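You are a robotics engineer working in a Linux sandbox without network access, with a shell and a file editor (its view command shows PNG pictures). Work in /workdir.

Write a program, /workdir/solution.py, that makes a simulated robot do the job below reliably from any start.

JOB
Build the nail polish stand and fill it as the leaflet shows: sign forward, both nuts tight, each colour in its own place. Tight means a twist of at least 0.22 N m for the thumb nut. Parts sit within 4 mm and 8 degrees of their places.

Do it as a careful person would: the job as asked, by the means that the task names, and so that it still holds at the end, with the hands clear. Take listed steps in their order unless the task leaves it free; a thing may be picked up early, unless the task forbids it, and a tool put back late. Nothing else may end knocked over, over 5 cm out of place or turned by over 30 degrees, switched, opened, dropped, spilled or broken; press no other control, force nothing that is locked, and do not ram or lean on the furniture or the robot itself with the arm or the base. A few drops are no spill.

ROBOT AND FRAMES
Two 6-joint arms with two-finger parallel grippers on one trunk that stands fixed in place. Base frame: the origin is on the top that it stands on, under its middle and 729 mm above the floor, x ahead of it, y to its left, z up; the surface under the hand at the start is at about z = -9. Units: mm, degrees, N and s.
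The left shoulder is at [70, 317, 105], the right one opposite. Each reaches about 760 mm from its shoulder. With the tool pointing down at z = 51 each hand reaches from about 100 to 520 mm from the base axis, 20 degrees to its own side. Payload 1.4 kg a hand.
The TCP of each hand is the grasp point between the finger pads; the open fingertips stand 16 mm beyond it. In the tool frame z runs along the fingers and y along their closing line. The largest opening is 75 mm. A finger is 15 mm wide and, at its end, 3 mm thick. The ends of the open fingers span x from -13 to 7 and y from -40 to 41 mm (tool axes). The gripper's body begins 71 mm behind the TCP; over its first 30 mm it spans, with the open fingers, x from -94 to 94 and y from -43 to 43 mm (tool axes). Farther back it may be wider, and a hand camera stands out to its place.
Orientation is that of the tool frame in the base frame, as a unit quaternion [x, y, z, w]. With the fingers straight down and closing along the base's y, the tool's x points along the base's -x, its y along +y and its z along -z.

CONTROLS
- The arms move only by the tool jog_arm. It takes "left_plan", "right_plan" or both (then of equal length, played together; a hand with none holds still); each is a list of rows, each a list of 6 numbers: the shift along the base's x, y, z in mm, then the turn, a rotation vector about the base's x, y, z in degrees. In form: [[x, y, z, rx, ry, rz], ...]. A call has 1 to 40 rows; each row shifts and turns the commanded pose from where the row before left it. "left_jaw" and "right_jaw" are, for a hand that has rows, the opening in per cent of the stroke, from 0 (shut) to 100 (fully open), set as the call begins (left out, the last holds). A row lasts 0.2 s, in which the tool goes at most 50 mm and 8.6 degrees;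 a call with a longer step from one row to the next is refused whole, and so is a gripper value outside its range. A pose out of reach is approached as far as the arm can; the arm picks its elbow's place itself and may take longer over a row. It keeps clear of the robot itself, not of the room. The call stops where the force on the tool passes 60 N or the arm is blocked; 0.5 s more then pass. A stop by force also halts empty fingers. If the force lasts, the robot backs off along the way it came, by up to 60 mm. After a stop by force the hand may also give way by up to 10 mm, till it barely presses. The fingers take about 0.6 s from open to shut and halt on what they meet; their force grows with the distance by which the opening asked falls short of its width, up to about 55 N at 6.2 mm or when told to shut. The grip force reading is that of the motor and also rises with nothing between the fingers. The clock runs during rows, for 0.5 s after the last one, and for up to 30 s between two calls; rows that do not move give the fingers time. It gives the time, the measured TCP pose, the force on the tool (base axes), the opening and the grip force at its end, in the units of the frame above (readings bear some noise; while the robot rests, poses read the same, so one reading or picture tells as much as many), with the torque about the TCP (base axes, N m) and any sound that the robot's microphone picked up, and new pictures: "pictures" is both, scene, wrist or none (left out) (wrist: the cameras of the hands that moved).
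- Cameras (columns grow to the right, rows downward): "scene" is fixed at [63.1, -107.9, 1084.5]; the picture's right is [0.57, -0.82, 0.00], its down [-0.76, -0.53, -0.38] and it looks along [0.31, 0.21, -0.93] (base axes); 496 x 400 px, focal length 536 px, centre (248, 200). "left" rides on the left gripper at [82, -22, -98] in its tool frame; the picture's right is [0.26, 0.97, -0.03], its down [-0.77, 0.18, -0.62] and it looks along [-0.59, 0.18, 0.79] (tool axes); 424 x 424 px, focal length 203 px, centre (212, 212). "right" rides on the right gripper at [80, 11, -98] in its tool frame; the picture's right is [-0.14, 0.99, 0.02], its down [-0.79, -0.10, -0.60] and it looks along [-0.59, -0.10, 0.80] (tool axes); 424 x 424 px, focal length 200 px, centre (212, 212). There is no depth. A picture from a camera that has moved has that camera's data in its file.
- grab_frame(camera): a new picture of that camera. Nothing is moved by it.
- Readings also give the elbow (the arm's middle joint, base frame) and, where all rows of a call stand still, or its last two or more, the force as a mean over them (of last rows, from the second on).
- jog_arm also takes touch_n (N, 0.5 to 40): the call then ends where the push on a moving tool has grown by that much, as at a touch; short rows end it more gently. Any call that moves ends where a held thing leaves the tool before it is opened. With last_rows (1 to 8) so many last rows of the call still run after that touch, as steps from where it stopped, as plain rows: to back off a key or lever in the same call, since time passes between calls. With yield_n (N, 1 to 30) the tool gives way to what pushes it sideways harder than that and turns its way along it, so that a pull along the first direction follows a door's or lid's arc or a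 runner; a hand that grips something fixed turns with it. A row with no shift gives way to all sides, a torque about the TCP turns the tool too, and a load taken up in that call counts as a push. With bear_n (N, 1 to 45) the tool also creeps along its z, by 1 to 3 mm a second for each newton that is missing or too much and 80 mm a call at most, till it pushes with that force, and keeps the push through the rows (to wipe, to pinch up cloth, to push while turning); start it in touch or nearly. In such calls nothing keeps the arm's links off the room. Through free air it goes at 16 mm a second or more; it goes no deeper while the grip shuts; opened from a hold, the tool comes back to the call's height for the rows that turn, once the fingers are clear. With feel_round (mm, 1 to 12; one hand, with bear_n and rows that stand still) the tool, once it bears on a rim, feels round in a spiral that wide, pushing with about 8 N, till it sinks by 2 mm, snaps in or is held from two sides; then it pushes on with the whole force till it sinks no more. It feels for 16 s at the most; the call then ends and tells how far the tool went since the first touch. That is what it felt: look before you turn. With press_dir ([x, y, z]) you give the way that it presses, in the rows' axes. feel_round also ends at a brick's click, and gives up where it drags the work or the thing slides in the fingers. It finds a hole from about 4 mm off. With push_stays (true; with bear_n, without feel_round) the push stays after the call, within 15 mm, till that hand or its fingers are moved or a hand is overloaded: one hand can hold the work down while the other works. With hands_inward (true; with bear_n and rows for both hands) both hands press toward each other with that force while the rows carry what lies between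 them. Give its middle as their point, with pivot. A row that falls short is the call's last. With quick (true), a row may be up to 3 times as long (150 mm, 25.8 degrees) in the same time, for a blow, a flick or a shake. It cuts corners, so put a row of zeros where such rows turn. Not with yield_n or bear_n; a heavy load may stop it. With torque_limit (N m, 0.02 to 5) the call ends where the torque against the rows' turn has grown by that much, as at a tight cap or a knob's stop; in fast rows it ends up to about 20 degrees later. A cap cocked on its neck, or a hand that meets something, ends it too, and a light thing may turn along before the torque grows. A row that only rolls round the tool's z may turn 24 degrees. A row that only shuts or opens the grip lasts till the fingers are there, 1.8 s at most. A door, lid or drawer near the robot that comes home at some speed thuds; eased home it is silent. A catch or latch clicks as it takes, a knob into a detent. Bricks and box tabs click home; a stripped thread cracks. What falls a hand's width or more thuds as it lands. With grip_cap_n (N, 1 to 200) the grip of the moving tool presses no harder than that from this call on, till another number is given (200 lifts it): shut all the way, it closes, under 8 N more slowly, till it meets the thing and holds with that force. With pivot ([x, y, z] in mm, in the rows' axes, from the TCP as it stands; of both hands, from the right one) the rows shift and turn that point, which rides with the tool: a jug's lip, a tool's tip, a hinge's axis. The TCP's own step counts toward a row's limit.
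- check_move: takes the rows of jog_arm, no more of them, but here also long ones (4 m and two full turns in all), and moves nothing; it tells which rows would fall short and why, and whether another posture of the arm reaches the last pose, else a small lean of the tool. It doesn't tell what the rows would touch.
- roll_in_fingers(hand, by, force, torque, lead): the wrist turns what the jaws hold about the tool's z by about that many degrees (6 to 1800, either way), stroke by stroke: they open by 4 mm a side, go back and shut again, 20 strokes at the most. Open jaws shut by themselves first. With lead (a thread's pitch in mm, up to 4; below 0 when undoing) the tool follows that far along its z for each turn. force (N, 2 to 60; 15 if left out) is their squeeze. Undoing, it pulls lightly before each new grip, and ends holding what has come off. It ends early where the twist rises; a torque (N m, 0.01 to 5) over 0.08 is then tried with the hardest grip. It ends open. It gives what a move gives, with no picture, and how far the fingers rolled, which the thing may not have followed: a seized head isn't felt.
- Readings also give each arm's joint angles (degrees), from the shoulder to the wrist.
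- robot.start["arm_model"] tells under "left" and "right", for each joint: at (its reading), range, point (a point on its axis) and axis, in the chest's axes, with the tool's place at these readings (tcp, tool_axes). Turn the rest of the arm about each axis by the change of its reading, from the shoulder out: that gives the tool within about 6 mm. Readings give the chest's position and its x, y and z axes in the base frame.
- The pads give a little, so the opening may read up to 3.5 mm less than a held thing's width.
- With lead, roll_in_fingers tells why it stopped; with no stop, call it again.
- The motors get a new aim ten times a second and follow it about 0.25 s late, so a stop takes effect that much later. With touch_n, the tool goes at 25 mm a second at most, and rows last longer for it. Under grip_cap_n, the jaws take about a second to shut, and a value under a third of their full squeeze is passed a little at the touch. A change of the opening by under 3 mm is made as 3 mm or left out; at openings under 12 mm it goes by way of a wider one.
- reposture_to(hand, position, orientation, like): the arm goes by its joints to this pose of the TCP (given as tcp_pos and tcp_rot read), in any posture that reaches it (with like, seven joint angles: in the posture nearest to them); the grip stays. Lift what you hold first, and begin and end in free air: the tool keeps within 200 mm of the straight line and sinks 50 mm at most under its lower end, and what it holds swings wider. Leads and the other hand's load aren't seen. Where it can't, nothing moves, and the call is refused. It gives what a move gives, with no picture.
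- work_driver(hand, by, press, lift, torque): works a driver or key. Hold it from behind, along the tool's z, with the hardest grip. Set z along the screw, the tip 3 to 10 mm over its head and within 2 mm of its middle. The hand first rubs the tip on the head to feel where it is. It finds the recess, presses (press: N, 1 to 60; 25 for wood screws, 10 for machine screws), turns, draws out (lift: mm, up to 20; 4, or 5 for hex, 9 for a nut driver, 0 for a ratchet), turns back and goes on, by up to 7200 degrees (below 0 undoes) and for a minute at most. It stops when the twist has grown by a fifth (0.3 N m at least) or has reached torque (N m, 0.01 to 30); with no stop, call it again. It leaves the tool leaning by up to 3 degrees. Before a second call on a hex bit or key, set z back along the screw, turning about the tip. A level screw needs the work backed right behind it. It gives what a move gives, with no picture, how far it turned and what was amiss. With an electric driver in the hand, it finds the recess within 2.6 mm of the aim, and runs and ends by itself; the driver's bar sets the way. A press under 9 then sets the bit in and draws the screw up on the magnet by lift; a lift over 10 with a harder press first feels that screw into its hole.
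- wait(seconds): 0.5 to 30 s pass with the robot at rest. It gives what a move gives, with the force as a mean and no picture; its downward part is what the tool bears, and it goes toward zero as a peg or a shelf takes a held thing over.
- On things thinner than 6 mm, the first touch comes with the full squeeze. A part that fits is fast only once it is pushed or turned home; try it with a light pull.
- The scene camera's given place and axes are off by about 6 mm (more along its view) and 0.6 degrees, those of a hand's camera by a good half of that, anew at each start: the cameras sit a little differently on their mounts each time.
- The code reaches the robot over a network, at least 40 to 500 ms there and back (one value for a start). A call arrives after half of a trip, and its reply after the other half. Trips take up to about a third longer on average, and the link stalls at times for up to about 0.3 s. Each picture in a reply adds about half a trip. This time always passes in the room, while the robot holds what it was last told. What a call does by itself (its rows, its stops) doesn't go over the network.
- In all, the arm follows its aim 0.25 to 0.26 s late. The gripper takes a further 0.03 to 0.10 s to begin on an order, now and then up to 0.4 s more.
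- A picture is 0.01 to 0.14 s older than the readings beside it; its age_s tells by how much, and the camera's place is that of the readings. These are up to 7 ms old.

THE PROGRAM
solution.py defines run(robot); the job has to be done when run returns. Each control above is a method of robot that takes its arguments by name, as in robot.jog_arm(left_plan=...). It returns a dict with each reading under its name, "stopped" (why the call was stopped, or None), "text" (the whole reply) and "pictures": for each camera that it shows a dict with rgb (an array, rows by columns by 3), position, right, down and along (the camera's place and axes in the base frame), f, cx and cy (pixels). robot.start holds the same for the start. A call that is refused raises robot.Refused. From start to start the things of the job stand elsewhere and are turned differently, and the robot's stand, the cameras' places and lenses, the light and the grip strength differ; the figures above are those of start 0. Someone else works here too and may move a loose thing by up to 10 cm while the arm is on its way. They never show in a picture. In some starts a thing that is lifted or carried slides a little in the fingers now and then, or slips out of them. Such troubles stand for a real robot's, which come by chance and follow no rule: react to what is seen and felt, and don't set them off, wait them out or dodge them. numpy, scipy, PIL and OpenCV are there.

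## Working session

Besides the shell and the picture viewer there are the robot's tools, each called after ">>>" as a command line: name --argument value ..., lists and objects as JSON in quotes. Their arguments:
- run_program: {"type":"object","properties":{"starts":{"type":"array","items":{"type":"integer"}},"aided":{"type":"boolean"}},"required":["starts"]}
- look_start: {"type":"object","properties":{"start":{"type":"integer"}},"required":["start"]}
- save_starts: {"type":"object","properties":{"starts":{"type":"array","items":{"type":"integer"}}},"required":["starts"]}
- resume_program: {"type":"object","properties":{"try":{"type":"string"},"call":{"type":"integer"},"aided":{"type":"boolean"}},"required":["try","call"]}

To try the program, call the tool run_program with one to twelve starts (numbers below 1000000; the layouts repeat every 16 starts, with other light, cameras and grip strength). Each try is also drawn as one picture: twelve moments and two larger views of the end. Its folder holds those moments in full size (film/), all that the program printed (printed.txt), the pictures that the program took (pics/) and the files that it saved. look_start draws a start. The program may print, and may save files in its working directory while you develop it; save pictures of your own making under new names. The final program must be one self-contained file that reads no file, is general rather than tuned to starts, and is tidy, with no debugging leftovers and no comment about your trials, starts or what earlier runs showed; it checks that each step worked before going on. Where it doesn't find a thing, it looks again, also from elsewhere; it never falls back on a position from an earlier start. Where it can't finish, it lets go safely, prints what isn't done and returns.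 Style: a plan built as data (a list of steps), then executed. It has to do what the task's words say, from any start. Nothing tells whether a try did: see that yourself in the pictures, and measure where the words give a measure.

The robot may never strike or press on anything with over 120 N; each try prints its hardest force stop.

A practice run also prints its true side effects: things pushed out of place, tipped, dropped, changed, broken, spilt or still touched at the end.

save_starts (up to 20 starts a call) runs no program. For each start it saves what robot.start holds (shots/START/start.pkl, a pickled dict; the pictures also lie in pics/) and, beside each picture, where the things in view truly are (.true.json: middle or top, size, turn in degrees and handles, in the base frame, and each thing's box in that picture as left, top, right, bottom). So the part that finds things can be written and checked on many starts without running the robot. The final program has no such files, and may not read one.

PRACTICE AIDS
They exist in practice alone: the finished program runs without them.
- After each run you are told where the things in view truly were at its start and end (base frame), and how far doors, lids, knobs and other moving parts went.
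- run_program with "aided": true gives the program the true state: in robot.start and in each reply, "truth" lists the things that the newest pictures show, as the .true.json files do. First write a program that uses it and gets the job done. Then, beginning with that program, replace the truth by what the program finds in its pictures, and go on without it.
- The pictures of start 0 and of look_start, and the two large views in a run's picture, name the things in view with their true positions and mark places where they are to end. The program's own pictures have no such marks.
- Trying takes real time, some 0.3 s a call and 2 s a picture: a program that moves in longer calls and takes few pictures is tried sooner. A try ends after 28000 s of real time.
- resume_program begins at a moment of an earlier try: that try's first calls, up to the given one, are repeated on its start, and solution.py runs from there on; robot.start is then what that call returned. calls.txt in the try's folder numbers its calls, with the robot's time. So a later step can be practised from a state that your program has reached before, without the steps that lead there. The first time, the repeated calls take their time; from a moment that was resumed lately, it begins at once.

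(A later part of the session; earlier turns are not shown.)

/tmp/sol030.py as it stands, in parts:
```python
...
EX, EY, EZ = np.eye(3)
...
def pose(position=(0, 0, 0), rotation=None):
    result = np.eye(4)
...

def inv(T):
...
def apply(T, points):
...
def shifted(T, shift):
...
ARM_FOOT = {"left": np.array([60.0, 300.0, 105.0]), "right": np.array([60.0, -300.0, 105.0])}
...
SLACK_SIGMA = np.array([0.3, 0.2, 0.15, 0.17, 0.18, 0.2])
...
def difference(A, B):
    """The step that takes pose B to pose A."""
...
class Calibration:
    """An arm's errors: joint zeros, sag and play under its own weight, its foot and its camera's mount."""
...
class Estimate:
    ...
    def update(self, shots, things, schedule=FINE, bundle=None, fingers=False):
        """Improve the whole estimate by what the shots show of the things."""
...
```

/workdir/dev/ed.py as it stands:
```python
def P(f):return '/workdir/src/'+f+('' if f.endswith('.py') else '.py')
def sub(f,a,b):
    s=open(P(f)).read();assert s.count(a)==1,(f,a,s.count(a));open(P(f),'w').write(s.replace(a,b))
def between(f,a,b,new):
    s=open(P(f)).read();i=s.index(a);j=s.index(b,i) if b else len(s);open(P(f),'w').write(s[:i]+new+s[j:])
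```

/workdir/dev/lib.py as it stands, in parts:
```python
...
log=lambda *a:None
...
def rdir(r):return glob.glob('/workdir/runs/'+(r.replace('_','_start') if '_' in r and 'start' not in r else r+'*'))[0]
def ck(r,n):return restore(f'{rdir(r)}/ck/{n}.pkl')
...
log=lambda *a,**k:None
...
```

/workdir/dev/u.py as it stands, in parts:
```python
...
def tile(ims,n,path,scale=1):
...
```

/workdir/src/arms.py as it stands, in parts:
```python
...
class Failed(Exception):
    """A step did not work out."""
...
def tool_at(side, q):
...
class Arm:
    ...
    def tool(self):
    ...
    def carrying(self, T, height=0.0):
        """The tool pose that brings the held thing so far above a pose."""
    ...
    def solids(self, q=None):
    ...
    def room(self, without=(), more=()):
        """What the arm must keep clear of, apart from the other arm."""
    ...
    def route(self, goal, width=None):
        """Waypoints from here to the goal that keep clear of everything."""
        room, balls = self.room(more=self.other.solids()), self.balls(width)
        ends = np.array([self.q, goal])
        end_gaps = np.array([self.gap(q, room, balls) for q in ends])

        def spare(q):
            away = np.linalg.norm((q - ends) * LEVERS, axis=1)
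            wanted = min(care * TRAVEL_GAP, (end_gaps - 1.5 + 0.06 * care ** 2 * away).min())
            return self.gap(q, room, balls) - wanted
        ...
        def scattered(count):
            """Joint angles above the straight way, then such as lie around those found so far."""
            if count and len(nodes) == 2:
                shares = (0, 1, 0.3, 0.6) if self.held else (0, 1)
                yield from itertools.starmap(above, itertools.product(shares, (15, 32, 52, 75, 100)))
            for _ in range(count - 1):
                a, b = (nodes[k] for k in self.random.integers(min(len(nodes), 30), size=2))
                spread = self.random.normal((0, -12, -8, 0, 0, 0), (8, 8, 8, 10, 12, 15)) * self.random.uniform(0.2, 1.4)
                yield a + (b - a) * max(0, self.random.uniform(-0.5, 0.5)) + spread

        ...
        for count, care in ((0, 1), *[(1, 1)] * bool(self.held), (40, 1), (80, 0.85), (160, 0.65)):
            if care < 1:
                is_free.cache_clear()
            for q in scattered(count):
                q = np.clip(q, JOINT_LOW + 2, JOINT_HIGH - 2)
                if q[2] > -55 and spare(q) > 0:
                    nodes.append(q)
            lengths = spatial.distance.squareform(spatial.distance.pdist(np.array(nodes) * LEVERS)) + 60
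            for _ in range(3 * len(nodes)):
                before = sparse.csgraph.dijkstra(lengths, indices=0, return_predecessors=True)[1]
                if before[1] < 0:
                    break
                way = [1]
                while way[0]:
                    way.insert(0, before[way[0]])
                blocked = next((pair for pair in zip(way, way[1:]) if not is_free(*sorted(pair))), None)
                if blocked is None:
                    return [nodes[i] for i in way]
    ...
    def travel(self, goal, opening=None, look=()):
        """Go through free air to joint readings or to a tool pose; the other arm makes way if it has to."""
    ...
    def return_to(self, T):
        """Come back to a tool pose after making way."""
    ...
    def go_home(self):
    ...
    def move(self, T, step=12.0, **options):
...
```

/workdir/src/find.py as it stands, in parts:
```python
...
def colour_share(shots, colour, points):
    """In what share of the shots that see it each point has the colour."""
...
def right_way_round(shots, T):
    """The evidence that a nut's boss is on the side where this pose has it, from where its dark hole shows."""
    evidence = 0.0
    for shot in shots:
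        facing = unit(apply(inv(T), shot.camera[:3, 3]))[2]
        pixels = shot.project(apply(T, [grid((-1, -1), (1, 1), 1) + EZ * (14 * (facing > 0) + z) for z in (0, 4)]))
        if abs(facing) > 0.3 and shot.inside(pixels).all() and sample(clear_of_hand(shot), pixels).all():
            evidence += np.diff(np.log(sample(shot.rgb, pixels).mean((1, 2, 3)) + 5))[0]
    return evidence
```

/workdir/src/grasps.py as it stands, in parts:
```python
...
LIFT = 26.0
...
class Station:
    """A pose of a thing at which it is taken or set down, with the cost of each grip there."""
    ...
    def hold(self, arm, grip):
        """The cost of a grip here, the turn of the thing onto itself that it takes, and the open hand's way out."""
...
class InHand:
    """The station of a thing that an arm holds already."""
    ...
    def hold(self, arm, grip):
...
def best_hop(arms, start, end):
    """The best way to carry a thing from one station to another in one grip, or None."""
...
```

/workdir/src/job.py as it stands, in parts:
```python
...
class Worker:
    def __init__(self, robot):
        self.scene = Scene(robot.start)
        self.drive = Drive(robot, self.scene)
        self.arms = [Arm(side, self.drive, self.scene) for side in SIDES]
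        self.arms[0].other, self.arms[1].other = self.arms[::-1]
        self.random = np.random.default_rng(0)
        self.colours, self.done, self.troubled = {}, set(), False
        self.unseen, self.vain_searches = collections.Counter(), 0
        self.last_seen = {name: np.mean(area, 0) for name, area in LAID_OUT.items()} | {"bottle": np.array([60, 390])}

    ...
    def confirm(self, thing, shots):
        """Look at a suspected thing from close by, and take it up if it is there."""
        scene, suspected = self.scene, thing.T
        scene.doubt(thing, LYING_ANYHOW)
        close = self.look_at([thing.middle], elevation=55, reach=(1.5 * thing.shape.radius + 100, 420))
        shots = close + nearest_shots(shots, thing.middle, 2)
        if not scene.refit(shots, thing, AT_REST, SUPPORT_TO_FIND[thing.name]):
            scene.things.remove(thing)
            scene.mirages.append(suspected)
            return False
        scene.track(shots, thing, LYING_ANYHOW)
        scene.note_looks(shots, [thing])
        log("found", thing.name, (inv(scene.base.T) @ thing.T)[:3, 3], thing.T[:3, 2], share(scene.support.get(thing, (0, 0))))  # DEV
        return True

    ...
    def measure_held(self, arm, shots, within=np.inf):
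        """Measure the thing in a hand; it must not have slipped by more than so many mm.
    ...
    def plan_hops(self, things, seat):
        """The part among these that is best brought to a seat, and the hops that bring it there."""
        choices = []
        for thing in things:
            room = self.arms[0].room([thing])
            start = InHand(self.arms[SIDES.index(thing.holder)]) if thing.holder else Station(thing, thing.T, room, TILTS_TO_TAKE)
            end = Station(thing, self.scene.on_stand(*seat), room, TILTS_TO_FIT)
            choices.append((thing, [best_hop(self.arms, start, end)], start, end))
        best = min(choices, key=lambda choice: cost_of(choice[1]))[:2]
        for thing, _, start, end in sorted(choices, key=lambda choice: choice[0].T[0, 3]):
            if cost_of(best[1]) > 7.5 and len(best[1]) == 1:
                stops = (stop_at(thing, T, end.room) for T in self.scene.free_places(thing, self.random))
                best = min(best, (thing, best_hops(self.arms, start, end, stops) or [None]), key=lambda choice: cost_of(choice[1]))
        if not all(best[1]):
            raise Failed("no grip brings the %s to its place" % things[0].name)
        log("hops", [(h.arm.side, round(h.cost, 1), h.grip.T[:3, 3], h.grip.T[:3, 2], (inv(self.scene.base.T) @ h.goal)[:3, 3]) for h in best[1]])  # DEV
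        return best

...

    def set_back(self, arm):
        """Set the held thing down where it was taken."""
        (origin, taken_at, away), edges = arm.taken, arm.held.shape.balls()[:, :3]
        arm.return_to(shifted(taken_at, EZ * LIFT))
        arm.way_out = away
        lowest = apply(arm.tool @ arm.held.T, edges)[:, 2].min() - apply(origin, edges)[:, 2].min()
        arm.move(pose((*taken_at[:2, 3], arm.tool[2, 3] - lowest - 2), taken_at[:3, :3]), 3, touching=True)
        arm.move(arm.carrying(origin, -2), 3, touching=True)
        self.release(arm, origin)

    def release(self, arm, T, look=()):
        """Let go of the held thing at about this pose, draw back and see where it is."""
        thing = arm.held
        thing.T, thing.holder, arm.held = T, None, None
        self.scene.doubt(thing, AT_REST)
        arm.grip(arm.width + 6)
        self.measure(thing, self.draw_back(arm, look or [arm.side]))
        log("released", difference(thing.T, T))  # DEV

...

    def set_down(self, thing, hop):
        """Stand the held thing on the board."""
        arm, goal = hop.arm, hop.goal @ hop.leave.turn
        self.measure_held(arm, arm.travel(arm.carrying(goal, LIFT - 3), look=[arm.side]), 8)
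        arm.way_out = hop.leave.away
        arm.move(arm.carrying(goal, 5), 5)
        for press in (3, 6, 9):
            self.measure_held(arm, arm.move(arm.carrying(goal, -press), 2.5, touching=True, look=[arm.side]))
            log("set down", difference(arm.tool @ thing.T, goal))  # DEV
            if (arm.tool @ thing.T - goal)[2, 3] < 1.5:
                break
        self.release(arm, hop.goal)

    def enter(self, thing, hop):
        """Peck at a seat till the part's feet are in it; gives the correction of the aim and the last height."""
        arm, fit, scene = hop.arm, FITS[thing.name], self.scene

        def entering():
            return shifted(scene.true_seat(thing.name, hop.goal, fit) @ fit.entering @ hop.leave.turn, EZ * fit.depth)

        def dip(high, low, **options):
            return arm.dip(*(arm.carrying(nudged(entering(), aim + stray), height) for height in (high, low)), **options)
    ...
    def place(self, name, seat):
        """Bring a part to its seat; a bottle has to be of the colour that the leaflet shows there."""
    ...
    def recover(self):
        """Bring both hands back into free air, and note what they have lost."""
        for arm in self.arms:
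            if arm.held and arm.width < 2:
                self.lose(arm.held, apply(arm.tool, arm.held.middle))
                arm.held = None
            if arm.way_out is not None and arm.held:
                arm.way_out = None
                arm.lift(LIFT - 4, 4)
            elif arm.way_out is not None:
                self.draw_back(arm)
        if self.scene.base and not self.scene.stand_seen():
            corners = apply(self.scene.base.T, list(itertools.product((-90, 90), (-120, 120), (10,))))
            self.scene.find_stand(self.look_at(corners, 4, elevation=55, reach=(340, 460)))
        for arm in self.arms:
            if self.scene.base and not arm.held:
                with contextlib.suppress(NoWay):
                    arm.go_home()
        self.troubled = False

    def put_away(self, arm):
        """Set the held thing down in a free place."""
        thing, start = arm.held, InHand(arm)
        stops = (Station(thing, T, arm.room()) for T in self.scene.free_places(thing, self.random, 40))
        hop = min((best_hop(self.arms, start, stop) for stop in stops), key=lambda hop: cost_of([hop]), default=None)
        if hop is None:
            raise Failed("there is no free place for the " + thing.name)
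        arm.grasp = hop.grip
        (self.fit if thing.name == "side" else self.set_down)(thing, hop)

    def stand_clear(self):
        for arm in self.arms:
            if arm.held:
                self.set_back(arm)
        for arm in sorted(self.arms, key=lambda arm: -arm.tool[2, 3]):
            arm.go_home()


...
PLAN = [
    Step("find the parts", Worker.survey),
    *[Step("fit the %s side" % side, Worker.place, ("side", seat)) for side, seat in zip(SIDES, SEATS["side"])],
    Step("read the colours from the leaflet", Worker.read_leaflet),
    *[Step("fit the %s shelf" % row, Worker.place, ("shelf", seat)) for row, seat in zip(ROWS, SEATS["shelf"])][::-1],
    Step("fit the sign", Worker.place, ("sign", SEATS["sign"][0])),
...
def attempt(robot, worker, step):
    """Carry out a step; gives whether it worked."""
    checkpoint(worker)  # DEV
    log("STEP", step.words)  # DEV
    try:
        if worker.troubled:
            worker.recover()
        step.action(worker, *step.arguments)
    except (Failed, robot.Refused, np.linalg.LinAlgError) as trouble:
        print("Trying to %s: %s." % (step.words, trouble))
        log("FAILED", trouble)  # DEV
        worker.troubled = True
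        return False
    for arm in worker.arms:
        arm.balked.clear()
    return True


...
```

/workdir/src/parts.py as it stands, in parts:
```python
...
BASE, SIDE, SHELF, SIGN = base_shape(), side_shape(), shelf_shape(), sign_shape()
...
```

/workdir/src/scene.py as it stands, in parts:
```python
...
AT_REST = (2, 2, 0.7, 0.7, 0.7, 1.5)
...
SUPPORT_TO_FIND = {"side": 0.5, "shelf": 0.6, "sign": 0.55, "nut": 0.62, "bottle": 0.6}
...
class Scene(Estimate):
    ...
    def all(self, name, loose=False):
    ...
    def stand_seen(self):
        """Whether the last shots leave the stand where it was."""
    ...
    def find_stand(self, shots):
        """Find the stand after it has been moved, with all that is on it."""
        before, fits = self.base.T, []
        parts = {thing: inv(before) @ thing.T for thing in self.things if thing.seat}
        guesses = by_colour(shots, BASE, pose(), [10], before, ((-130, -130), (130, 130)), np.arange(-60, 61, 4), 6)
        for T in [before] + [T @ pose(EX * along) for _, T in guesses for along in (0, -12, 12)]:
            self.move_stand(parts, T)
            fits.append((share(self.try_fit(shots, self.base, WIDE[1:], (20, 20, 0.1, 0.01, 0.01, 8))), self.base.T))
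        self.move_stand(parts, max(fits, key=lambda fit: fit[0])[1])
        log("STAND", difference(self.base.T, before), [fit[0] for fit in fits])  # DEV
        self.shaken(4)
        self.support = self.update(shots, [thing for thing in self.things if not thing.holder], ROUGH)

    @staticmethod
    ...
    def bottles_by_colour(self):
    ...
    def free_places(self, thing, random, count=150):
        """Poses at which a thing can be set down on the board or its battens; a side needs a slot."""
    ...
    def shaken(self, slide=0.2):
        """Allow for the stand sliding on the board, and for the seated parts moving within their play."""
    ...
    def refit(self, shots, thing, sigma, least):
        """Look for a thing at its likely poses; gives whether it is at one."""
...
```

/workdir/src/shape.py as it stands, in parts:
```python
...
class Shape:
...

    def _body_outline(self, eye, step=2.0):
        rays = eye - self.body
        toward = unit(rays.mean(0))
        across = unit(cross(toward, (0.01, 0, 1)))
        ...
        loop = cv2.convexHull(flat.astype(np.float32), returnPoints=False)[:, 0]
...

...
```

```bash
cd /workdir
cat > dev/th.py <<'E'
import sys,ast,numpy as np
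run,name=sys.argv[1:3]; seen=[]
for l in open('/workdir/runs/%s/truth.txt'%run.replace('_','_start')):
    c,t,r=l.split(' ',2)
    for th in ast.literal_eval(r):
        if name in th['name'] and all(np.linalg.norm(np.subtract(th['centre'],s))>6 for s in seen):
            seen.append(th['centre']); print(c,t,th['centre'],th['yaw'],th['tilt'],th['foot_top_z'],end=' | ')
print()
E
python dev/th.py 033_167 sign; python dev/th.py 032_174 sign; python dev/th.py 033_163 shelf;  python dev/th.py 033_168 shelf; grep -h -e DROP runs/033_start16[378]/log.txt; grep -B6 -A3 "left the tool" runs/033_start164/log.txt | cut -c1-130 | head -12;  grep -B5 -m1 "left the tool" runs/032_start174/log.txt | cut -c1-130;  grep -B3 -m1 "SLIP" runs/032_start174/log.txt | cut -c1-130
```

```text
4 6 [450.0, -272.0, 42.0] 78.0 0 [21.0, 63.0] | 497 1303 [458.0, -272.0, 71.0] 86.0 1 [48.0, 93.0] | 506 1322 [457.0, -277.0, 42.0] 85.0 0 [21.0, 63.0] | 520 1352 [458.0, -277.0, 67.0] 85.0 0 [45.0, 88.0] | 529 1371 [535.0, -279.0, 6.0] 103.0 100 [-7.0, 18.0] | 
4 6 [526.0, -157.0, 39.0] -79.0 0 [18.0, 60.0] | 301 582 [525.0, -158.0, 61.0] -79.0 5 [39.0, 83.0] | 303 585 [361.0, -16.0, 50.0] -49.0 2 [25.0, 74.0] | 305 588 [358.0, -13.0, 32.0] -49.0 1 [8.0, 55.0] | 323 614 [358.0, -13.0, 57.0] -49.0 1 [35.0, 80.0] | 328 625 [312.0, 254.0, 215.0] -78.0 4 [194.0, 237.0] | 330 630 [311.0, 253.0, 207.0] -78.0 4 [185.0, 229.0] | 332 636 [310.0, 253.0, 192.0] -78.0 4 [170.0, 213.0] | 
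4 6 [285.0, -308.0, 18.0] 88.0 0 [12.0, 23.0] | 4 6 [354.0, -331.0, 18.0] -97.0 0 [12.0, 23.0] | 4 6 [433.0, -319.0, 18.0] 92.0 0 [12.0, 23.0] | 117 262 [284.0, -308.0, 44.0] 88.0 0 [39.0, 50.0] | 125 280 [83.0, 139.0, 2.0] -131.0 176 [-10.0, 14.0] | 389 1029 [354.0, -331.0, 41.0] -97.0 1 [35.0, 47.0] | 394 1043 [215.0, 114.0, 76.0] 92.0 0 [70.0, 83.0] | 396 1047 [222.0, 117.0, 66.0] 92.0 0 [60.0, 72.0] | 398 1054 [223.0, 119.0, 50.0] 92.0 0 [44.0, 56.0] | 
4 7 [237.0, -279.0, 19.0] 74.0 0 [13.0, 24.0] | 4 7 [337.0, -274.0, 19.0] 89.0 0 [13.0, 24.0] | 4 7 [394.0, -293.0, 19.0] 91.0 0 [13.0, 24.0] | 116 287 [235.0, -278.0, 43.0] 74.0 0 [38.0, 49.0] | 125 302 [271.0, -121.0, 14.0] 80.0 3 [3.0, 25.0] | 148 363 [271.0, -118.0, 40.0] 81.0 2 [31.0, 49.0] | 153 374 [225.0, 166.0, 76.0] 89.0 0 [70.0, 82.0] | 155 378 [232.0, 165.0, 66.0] 89.0 0 [60.0, 72.0] | 156 382 [232.0, 166.0, 60.0] 89.0 0 [55.0, 66.0] | 157 385 [232.0, 165.0, 51.0] 89.0 0 [45.0, 56.0] | 171 411 [394.0, -293.0, 41.0] 91.0 0 [35.0, 47.0] | 181 433 [456.0, -148.0, 30.0] 87.0 90 [3.0, 57.0] | 
119 269 DROP shelf [ -23.23 -100.56  218.38]
41 96 DROP side [ 99.31 -32.21 119.98]
118 291 DROP shelf [ -10.1  -284.47  105.64]
175 422 DROP shelf [ 173.31 -307.63  151.43]
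165 343   settle [ 1.96 -1.19  0.86  0.13 -0.22 -0.08]
166 344   settle [ 1.65 -1.07 -0.07  0.04 -0.2  -0.02]
167 346   settle [-0.3   0.17 -1.21  0.06  0.08 -0.18]
168 348 gripped 41.70 55.20 [-0.41  0.28 -1.41  0.12  0.15 -0.09]
171 350 track shelf [ 0.16  0.04 -0.04 -0.22  0.01 -0.13] 0.92 180.05
171 350 travel right [ 49.42  35.23 -32.05 -30.11  15.25  30.58] 5
173 356    >> stopped in row 6 (right hand): the held thing left the tool; the commanded pose is now the measured one
173 356 FAILED stopped in row 6 (right hand): the held thing left the tool; the commanded pose is now the measured one
173 356 CHECKPOINT cpu 58
173 356 STEP fit the back shelf
173 356 travel left [ 30. -28.   6. -14.   0.   0.] 2
115 232   settle [-2.07  1.09 -0.06  0.11  0.18  0.28]
117 234 track shelf [-0.91  0.45  0.1  -0.07  0.04 -0.01] 0.91 175.66
117 234   settle [-1.3  -0.26  3.15 -0.02 -0.06 -0.04]
118 235   settle [-0.81 -0.48  0.93 -0.11 -0.2   0.01]
119 237 gripped 41.60 52.60 [-0.43 -0.12 -0.09 -0.01 -0.06  0.12]
122 240    >> stopped in row 1 (left hand): the held thing left the tool; the commanded pose is now the measured one
221 428   settle [-0.84 -0.37  1.48 -0.17 -0.03  0.07]
222 430 gripped 41.60 53.00 [-0.44 -0.2   1.35 -0.16 -0.04  0.1 ]
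226 434 track shelf [ 2.75  0.18  3.9  -0.71 -0.91  0.38] 0.82 188.96
226 434 SLIP [ 3.87  0.03  4.73 -0.72 -0.75  0.39]
```

```bash
cd /workdir; for s in 161 164 165 171 175 176; do echo == $s; awk '/STEP put on the left/{p=1} /STEP fill/{p=0} p' runs/033_start$s/log.txt | grep -e DROP -e found -e hops -e 'set down' -e released -e GIVEN | sed 's/np.float64//g;s/array//g;s/  */ /g;s/\.[0-9][0-9]*\]/]/g' | cut -c1-170; done
```

```text
== 161
254 561 hops [('left', (3.6), ([-3.76, 0. , 20]), ([ 0.34, 0. , -0]), ([ 67., 100., 157.]))]
265 582 DROP nut [ 72.52 -91.62 193]
521 1456 found nut [ 122.55 -102.44 -7] [-0.55 0.75 0] 0.56
521 1456 hops [('left', (4.5), ([-5.5 , 0. , 19]), ([ 0.5 , 0. , -0]), ([ 67., 100., 157.]))]
545 1532 found nut [118.58 -97.08 -4] [-0.5 0.86 0] 0.55
545 1532 hops [('left', (5.0), ([-5.5 , 0. , 19]), ([ 0.5 , 0. , -0]), ([ 67., 100., 157.]))]
571 1589 released [ 0.05 -0.18 -0.04 -0.67 -0.27 0. ]
575 1608 GIVEN UP
== 164
266 546 hops [('left', (3.8), ([-5.5 , 0. , 19]), ([ 0.5 , 0. , -0]), ([ 67., 100., 157.]))]
279 567 DROP nut [ 143.62 -229.07 52]
300 625 found nut [ 144.04 -237.23 -16] [-0. 0.01 1. ] 0.87
300 625 hops [('left', (6.3), ([-8.84, 0. , 18]), ([ 0.71, 0. , -0]), ([ 67., 100., 157.]))]
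331 701 hops [('left', (2.4), ([-12.61, 0.23, 18]), ([ 0.69, -0.01, -0]), ([ 67., 100., 157.]))]
343 724 released [-0.21 0.2 0.07 -0.27 -0.28 0. ]
343 724 hops [('right', (3.8), ([-5.5 , 0. , 19]), ([ 0.5 , 0. , -0]), ([ 67., -100., 157.]))]
356 747 DROP nut [ 110.84 -172.09 131]
379 801 found nut [ 125.62 -155.82 -1] [-0. 0. -1.] 0.86
379 801 hops [('right', (10.6), ([-7.17, 0. , -3]), ([0.57, 0. , 0]), ([ -34.59, -267.22, -4])), ('right', (4.8), ([-12.07, 0. , 12.1 ]), ([ 0.97, 0. , -0]), ([ 67., -100
386 836 hops [('right', (6.3), ([ 0., 0., 21.]), ([ 0., 0., -1.]), ([ -20.48, -279.71, -16])), ('left', (4.4), ([-5.5 , 0. , 19]), ([ 0.5 , 0. , -0]), ([ 67., -100., 157.
390 847 hops [('right', (13.1), ([-7.17, 0. , -3]), ([0.57, 0. , 0]), ([ -18.69, -425.75, -4])), ('right', (4.7), ([-12.07, 0. , 12.1 ]), ([ 0.97, 0. , -0]), ([ 67., -100
404 887 set down [-0.76 -1.92 2.69 3.02 8.02 0]
406 889 set down [ 3.2 -5.9 5.73 12.54 24.2 -0]
409 892 hops [('right', (2.0), ([ 0.68, 0.08, -5]), ([-0.05, -0. , 1. ]), ([ -35.51, -320.13, -2])), ('right', (11.2), ([-7.17, 0. , -3]), ([0.57, 0. , 0]), ([ 20.55, -31
414 915 set down [ 1.29 -0.19 0.27 -0.01 0.24 0]
418 919 released [ 1.44 -0.63 0.53 -0.2 0.21 0. ]
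420 924 GIVEN UP
== 165
222 467 hops [('left', (4.0), ([-4.65, 0. , 19]), ([ 0.42, 0. , -0]), ([ 67., 100., 157.]))]
234 490 DROP nut [ 89.38 -170.97 261]
255 547 found nut [ 84.46 -168.86 -2] [ 0.01 -0.01 -1. ] 0.82
255 547 hops [('left', (5.3), ([-6.31, 0. , 19]), ([ 0.57, 0. , -0]), ([ 67., 100., 157.]))]
280 600 released [ 0.08 0.11 0.08 -0.17 0.2 0. ]
280 600 hops [('left', (10.9), ([-7.17, 0. , -3]), ([0.57, 0. , 0]), ([ 47.3 , -326.47, -5])), ('right', (4.7), ([-11.33, 0. , 14]), ([ 0.91, 0. , -0]), ([ 67., -100., 15
287 641 hops [('right', (6.0), ([ 0., 0., 21.]), ([ 0., 0., -1.]), ([ 92.17, -529.51, -16])), ('right', (3.7), ([-5.5 , 0. , 19]), ([ 0.5 , 0. , -0]), ([ 67., -100., 157.
291 652 hops [('right', (11.5), ([-7.17, 0. , -3]), ([0.57, 0. , 0]), ([ -3.6 , -287.23, -5])), ('right', (4.6), ([-12.07, 0. , 12.1 ]), ([ 0.97, 0. , -0]), ([ 67., -100.
301 688 DROP nut [ 5.16 -238.04 33]
322 740 found nut [ 15.96 -238.01 -2] [-0. -0.01 -1. ] 0.82
322 740 hops [('left', (11.3), ([-7.17, 0. , -3]), ([0.57, 0. , 0]), ([ -0.93, -256.89, -5])), ('right', (4.8), ([-11.33, 0. , 14]), ([ 0.91, 0. , -0]), ([ 67., -100., 15
336 785 set down [ 1.28 -2.58 1.78 -2.31 -1.23 0]
337 787 set down [ 2.93 -2.53 2.21 -1.5 -1.1 -0]
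338 789 set down [ 2.61 -3.33 2.1 -0.99 -0.74 -0]
342 794 released [ 2.14 -2.52 0.61 -0.66 -0.3 0]
366 843 released [ 0.15 0.25 0.29 0.09 -0.11 -0. ]
== 171
237 548 hops [('left', (3.9), ([-5.5 , 0. , 19]), ([ 0.5 , 0. , -0]), ([ 67., 100., 157.]))]
250 572 DROP nut [ 172.7 -133.46 129]
269 629 found nut [ 178.95 -151.61 -4] [-0.37 -0.93 0] 0.74
269 629 hops [('left', (5.7), ([-6.31, 0. , 19]), ([ 0.57, 0. , -0]), ([ 67., 100., 157.]))]
292 687 released [-0.7 0.36 0.34 -0.05 0.45 -0. ]
292 687 hops [('right', (6.2), ([11.33, 0. , 14]), ([-0.91, 0. , -0]), ([ 67., -100., 157.]))]
303 713 DROP nut [ 93.21 -104.77 178]
326 779 found nut [ 119.19 -122.03 -16] [0. 0.01 1. ] 0.78
326 779 hops [('right', (5.5), ([-8.84, 0. , 18]), ([ 0.71, 0. , -0]), ([ 67., -100., 157.]))]
353 836 released [-0.02 0. 0.32 -0.72 -0.24 -0. ]
== 175
205 436 hops [('left', (3.7), ([-4.65, 0. , 19]), ([ 0.42, 0. , -0]), ([ 67., 100., 157.]))]
218 460 DROP nut [110.97 -28.17 205]
239 508 found nut [108.3 -25.67 -1.9 ] [ 0.03 -0.02 -1. ] 0.84
239 508 hops [('left', (5.5), ([-6.31, 0. , 19]), ([ 0.57, 0. , -0]), ([ 67., 100., 157.]))]
265 561 released [ 0.09 -0.08 0.4 0.14 0.08 -0. ]
269 580 GIVEN UP
== 176
233 534 hops [('left', (3.7), ([-3.76, 0. , 20]), ([ 0.34, 0. , -0]), ([ 67., 100., 157.]))]
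245 558 DROP nut [ 95.37 81.23 211]
266 608 found nut [174.85 57.33 -15.5 ] [-0.02 0.01 1. ] 0.80
266 608 hops [('left', (5.2), ([-4.65, 0. , 19]), ([ 0.42, 0. , -0]), ([ 67., 100., 157.]))]
291 671 released [ 0.22 0.6 -0.07 0. -0.09 0. ]
295 689 GIVEN UP
```

```bash
cd /workdir/dev
cat > n6.py <<'E'
from lib import *
cases=[]
for s in (161,164,165,171,175,176):
    r='033_%d'%s; L=open(rdir(r)+'/log.txt').read().split('\n')
    for i,l in enumerate(L):
        if 'GIVEN' in l and 'no grip' in L[i-1]:
            st=[x for x in L[:i] if 'STEP' in x][-1]; cases.append((r,int(st.split()[0]),st.split('STEP ')[1]))
def load(r,n,words):
    w,=ck(r,n); name,seat=next(s for s in PLAN if s.words==words).arguments; S=w.scene
    thing=S.bottles_by_colour()[w.colours[seat]] if name=='bottle' else S.all(name,True)[0]
    return w,S,thing,seat
if __name__=='__main__':
  for r,n,words in cases:
    w,S,thing,seat=load(r,n,words); B=inv(S.bench)
    def count(without):
        st=Station(thing,thing.T,w.arms[0].room([thing]+without))
        return [int(sum(np.isfinite(st.hold(a,g).cost) for g in st.grips)) for a in w.arms]
    near=sorted((np.linalg.norm((t.middle-thing.middle)[:2]) for t in S.all('bottle',True) if t is not thing))[:2]
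    print(r,n,thing.name,apply(B,thing.middle).round(),(B@thing.T)[:3,2].round(1),'near',np.round(near),count([]),count(S.all('bottle',True)),count(S.things),flush=True)
E
python n6.py
```

```text
033_161 575 nut [115. -92.  -3.] [-0.5  0.8  0.1] near [210. 227.] [0, 0] [0, 0] [0, 0]
033_161 712 bottle [197.  28. -13.] [0. 1. 0.] near [ 78. 128.] [0, 0] [0, 0] [0, 0]
033_161 773 bottle [193.  84.  -2.] [ 1.  -0.1 -0. ] near [22. 56.] [0, 0] [0, 0] [2, 0]
033_161 809 bottle [198.  28. -12.] [0. 1. 0.] near [56. 78.] [0, 0] [0, 0] [0, 0]
033_164 457 bottle [-33. 198.  -3.] [-0.9  0.3 -0. ] near [25. 91.] [0, 0] [1, 0] [3, 0]
033_164 493 bottle [-33. 146.  -3.] [-0.9 -0.5 -0. ] near [51. 76.] [0, 0] [1, 0] [5, 0]
033_164 585 bottle [125. 139.  -2.] [-0.4  0.9 -0. ] near [34. 85.] [0, 0] [4, 0] [4, 0]
033_165 667 bottle [-13.  38.  71.] [-0.1  1.  -0.1] near [152. 160.] [0, 0] [0, 0] [23, 4]
033_171 495 bottle [-40. 163.  -3.] [-0.5  0.9 -0. ] near [68. 98.] [0, 0] [2, 0] [8, 0]
033_175 269 nut [109. -25.  -9.] [ 0. -0. -1.] near [140. 203.] [0, 0] [0, 0] [5, 5]
033_175 304 bottle [ 58. 140.  -2.] [ 1.  -0.2 -0. ] near [31. 79.] [0, 0] [0, 0] [3, 0]
033_176 295 nut [175.  58.  -8.] [-0.  0.  1.] near [ 50. 129.] [0, 0] [0, 0] [16, 0]
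033_176 331 bottle [115. 194.  -2.] [ 1.  -0.3 -0. ] near [19. 24.] [0, 0] [4, 0] [4, 0]
```

```bash
cd /workdir/dev; grep -e found ../runs/033_start167/log.txt | tail -3 | cut -c1-150; sed -n 36,82p ../src/estimate.py; python - <<'E'
from ed import *
sub('find','if abs(facing) > 0.3 and','if 0.3 < abs(facing) < 0.87 and')
between('job','    def set_down(self','    def enter(self','''    def set_down(self, thing, hop):
        """Stand the held thing on the board."""
        arm, goal, floor = hop.arm, hop.goal @ hop.leave.turn, thing.shape.lowest(hop.goal)
        goal = shifted(goal, EZ * (floor - thing.shape.lowest(goal)))
        self.measure_held(arm, arm.travel(arm.carrying(goal, LIFT - 3), look=[arm.side]), 8)
        arm.way_out = hop.leave.away
        arm.move(arm.carrying(goal, 5), 5)
        for press in (1, 3, 5) if thing.name == "nut" else (3, 6, 9):
            self.measure_held(arm, arm.move(arm.carrying(goal, -press), 2.5, touching=True, look=[arm.side]))
            log("set down", difference(arm.tool @ thing.T, goal))  # DEV
            if thing.shape.lowest(arm.tool @ thing.T) < floor + 1.2:
                break
        self.release(arm, hop.goal)

''')
sub('shape','''    def _body_outline(''','''    def lowest(self, T):
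        """The height of the shape's lowest point at a pose."""
        return apply(T, np.vstack([self.edges[:, :3], self.body]))[:, 2].min()

    def _body_outline(''')
between('job','    def set_back(self','    def release(self','''    def set_back(self, arm):
        """Set the held thing down where it was taken; a side may need some tries to find its rack."""
        (origin, taken_at, away), thing = arm.taken, arm.held

        def height():
            return thing.shape.lowest(arm.tool @ thing.T) - thing.shape.lowest(origin)

        arm.return_to(shifted(taken_at, EZ * LIFT))
        arm.way_out = away
        arm.move(pose((*taken_at[:2, 3], arm.tool[2, 3] - height() - 2), taken_at[:3, :3]), 3, touching=True)
        arm.move(arm.carrying(origin, -2), 3, touching=True)
        for stray in self.random.normal(0, (1, 1, 0), (6, 3)):
            if thing.name == "side" and height() > 5:
                arm.dip(*(arm.carrying(shifted(origin, stray), height() + z) for z in (4, -5)), touching=True)
                arm.move(arm.carrying(shifted(origin, stray), max(height() - 8, -2)), 3, touching=True)
        self.release(arm, origin)

''')
# rise first
sub('arms','''                shares = (0, 1, 0.3, 0.6) if self.held else (0, 1)
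                yield from itertools.starmap(above, itertools.product(shares, (15, 32, 52, 75, 100)))
''','''                shares = (0, 1, 0.3, 0.6) if self.held else (0, 1)
                yield from itertools.starmap(above, itertools.product(shares, (15, 32, 52, 75, 100, 135)))
''')
E
```

```text
26 48 found bottle [-72.76 322.61 -17.04] [ 0.78 -0.04 -9.96] 0.71
249 637 found side [ 142.33 -474.54   -5.3 ] [0.09 1.   0.02] 0.58
484 1277 found side [ 220.79 -457.06  -19.42] [-1.    0.09  0.02] 0.64
    """An iterated Kalman filter over both arms' calibrations and the poses of all things."""

    def __init__(self, start):
        self.calibration = {side: Calibration(side, start) for side in SIDES}
        self.offset = {"left": 0, "right": 32}
        self.covariance = np.diag(np.tile(np.r_[Calibration.SIGMA, SLACK_SIGMA], 2) ** 2)
        self.things, self.fixtures = [], []

    def doubt(self, thing, sigma, axes=np.eye(3)):
        """Take up a thing, or forget how well it was known."""
        if thing.index is None:
            thing.index = len(self.covariance)
            self.covariance = linalg.block_diag(self.covariance, np.eye(6))
        if thing not in self.things:
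            self.things.append(thing)
        own = slice(thing.index, thing.index + 6)
        self.covariance[own] = self.covariance[:, own] = 0
        self.covariance[own, own] = thing.spread(sigma, axes)

    def anchor(self, thing):
        """Take a thing's pose as given, and all else as known against it."""
        own = slice(thing.index, thing.index + 6)
        self.covariance -= self.covariance[:, own] @ np.linalg.solve(self.covariance[own, own], self.covariance[own])
        self.doubt(thing, (0.01,) * 6)

    def saved(self, shot):
        """A function that brings the estimate and a shot back to how they are now."""
        values = [(owner, dict(vars(owner))) for owner in (*self.things, *self.calibration.values())]
        slacks = [(slack, slack.copy()) for side in SIDES for slack in (shot.slack[side], self.calibration[side].slack)]

        def restore():
            for owner, fields in values:
                vars(owner).update(fields)
            for slack, angles in slacks:
                slack[:] = angles
        return restore

    def arm_moved(self, side, degrees):
        """The error that the calibration leaves changes as an arm moves."""
        kept = SLACK_KEPT * math.exp(-degrees / 40)
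        own = slice(self.offset[side] + 26, self.offset[side] + 32)
        self.calibration[side].slack = self.calibration[side].slack * kept
        self.covariance[own] *= kept[:, None]
        self.covariance[:, own] *= kept
        self.covariance[own, own] += np.diag(SLACK_SIGMA ** 2 * (1 - kept ** 2))

    def match(self, shot, thing, reach, by_colour=False):
```

```bash
cd /workdir/dev; python - <<'E'
from ed import *
sub('arms','''            for _ in range(3 * len(nodes)):
''','''            if self.held:
                places = np.array([tool_at(self.side, q)[:2, 3] for q in nodes])
                lengths[0, np.linalg.norm(places - places[0], axis=1) < 15] *= 0.4
            for _ in range(3 * len(nodes)):
''')
sub('arms','''"""Waypoints from here to the goal that keep clear of everything."""''','''"""Waypoints from here to the goal that keep clear of everything; a load rather goes up first, then across."""''')
sub('job','''        if not scene.refit(shots, thing, AT_REST, SUPPORT_TO_FIND[thing.name]):
''','''        fits = scene.refit(shots, thing, AT_REST, SUPPORT_TO_FIND[thing.name])
        if not fits or thing.name == "side" and colour_share(close, "pink", apply(thing.T, SIDE.solids[:, :3])).mean() < 0.5:
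''')
sub('job','''        if not all(best[1]):
            raise Failed("no grip''','''        if not all(best[1]):
            self.clear_around(things[0])
            raise Failed("no grip''')
between('job','    def put_away(self','    def stand_clear','''    def hop_aside(self, thing, start, shunned):
        """The best hop that brings a thing to a free place well away from a point, or None."""
        room = self.arms[0].room([thing])
        places = [T for T in self.scene.free_places(thing, self.random, 60) if np.linalg.norm(T[:3, 3] - shunned) > 170]
        hops = filter(None, (best_hop(self.arms, start, Station(thing, T, room)) for T in places))
        return min(hops, key=lambda hop: hop.cost - 5 * hop.goal[2, 2], default=None)

    def put_away(self, arm):
        """Set the held thing down in a free place."""
        thing, hop = arm.held, self.hop_aside(arm.held, InHand(arm), ARM_FOOT[arm.side])
        if hop is None:
            raise Failed("there is no free place for the " + thing.name)
        arm.grasp = hop.grip
        (self.fit if thing.name == "side" else self.set_down)(thing, hop)

    def clear_around(self, thing):
        """Move aside a bottle that keeps the hands from a thing."""
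        def can_take(without):
            station = Station(thing, thing.T, self.arms[0].room([thing, *without]))
            return any(station.hold(arm, grip).cost < np.inf for arm in self.arms for grip in station.grips)

        near = sorted((bottle for bottle in self.scene.all("bottle") if bottle is not thing),
                      key=lambda bottle: np.linalg.norm(bottle.middle - thing.middle) + 100 * bool(bottle.seat))
        count = 0 if thing.holder else next((count for count in range(8) if can_take(near[:count])), 0)
        for bottle in near[:count][::-1]:
            if hop := self.hop_aside(bottle, Station(bottle, bottle.T, self.arms[0].room([bottle])), thing.middle):
                bottle.seat = None
                self.take(bottle, hop)
                return self.set_down(bottle, hop)

''')
sub('job','''        self.colours, self.done, self.troubled = {}, set(), False
''','''        self.colours, self.done, self.failures = {}, set(), 0
''')
sub('job','''        """Bring both hands back into free air, and note what they have lost."""
''','''        """Bring both hands back into free air and note what they have lost; after repeated failures, begin afresh."""
''')
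sub('job','''        if self.scene.base and not self.scene.stand_seen():
''','''            if arm.held and self.failures in (4, 8):
                self.set_back(arm)
        if self.scene.base and (self.failures in (2, 5) or not self.scene.stand_seen()):
''')
sub('job','''                    arm.go_home()
        self.troubled = False
''','''                    arm.go_home()
''')
sub('job','''        if worker.troubled:
''','''        if worker.failures:
''')
sub('job','''        worker.troubled = True
        return False
''','''        worker.failures += 1
        return False
    worker.failures = 0
''')
sub('scene','''        self.shaken(4)
        self.support = self.update(''','''        self.shaken(4)
        self.doubt_arms(0.05)
        self.support = self.update(''')
sub('estimate','''        self.covariance = np.diag(np.tile(np.r_[Calibration.SIGMA, SLACK_SIGMA], 2) ** 2)
        self.things, self.fixtures = [], []
''','''        self.covariance = np.zeros((64, 64))
        self.things, self.fixtures = [], []
        self.doubt_arms(1)

    def doubt_arms(self, share):
        """Allow the calibrations to be off by a share of what they may be at first."""
        self.covariance[:64, :64] += np.diag(np.tile(share * np.r_[Calibration.SIGMA, SLACK_SIGMA], 2) ** 2)
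''')
E
cat > n7.py <<'E'
from n6 import *
for r,n,words in cases:
    if (r,n) not in (('033_164',457),('033_164',585),('033_171',495),('033_176',331)): continue
    w,S,thing,seat=load(r,n,words); B=inv(S.bench); t0=time.time()
    def take(b,hop): print('  move',apply(B,b.middle).round(),'->',(B@hop.goal)[:3,3].round(),round(hop.cost,1)); b.T=hop.goal
    w.take=take; w.set_down=lambda *a:None
    for k in range(5):
        try: h=w.plan_hops([thing],seat); print(r,n,'ok',len(h[1]),round(time.time()-t0)); break
        except Failed as e: print(r,n,e,flush=True)
E
python n7.py
```

```text
  move [-38. 222.  19.] -> [ -62. -161.  -16.] 1.3
033_164 457 no grip brings the bottle to its place
033_164 457 ok 2 22
  move [160. 135.  19.] -> [ -80. -194.  -16.] 2.1
033_164 585 no grip brings the bottle to its place
033_164 585 ok 1 20
  move [-38. 232.  19.] -> [ -62. -208.  -16.] 1.3
033_171 495 no grip brings the bottle to its place
033_171 495 ok 1 11
  move [113. 170.  19.] -> [ -76. -209.  -16.] 1.5
033_176 331 no grip brings the bottle to its place
  move [126. 210.  20.] -> [ -29. -177.  -16.] 1.2
033_176 331 no grip brings the bottle to its place
033_176 331 ok 2 41
```

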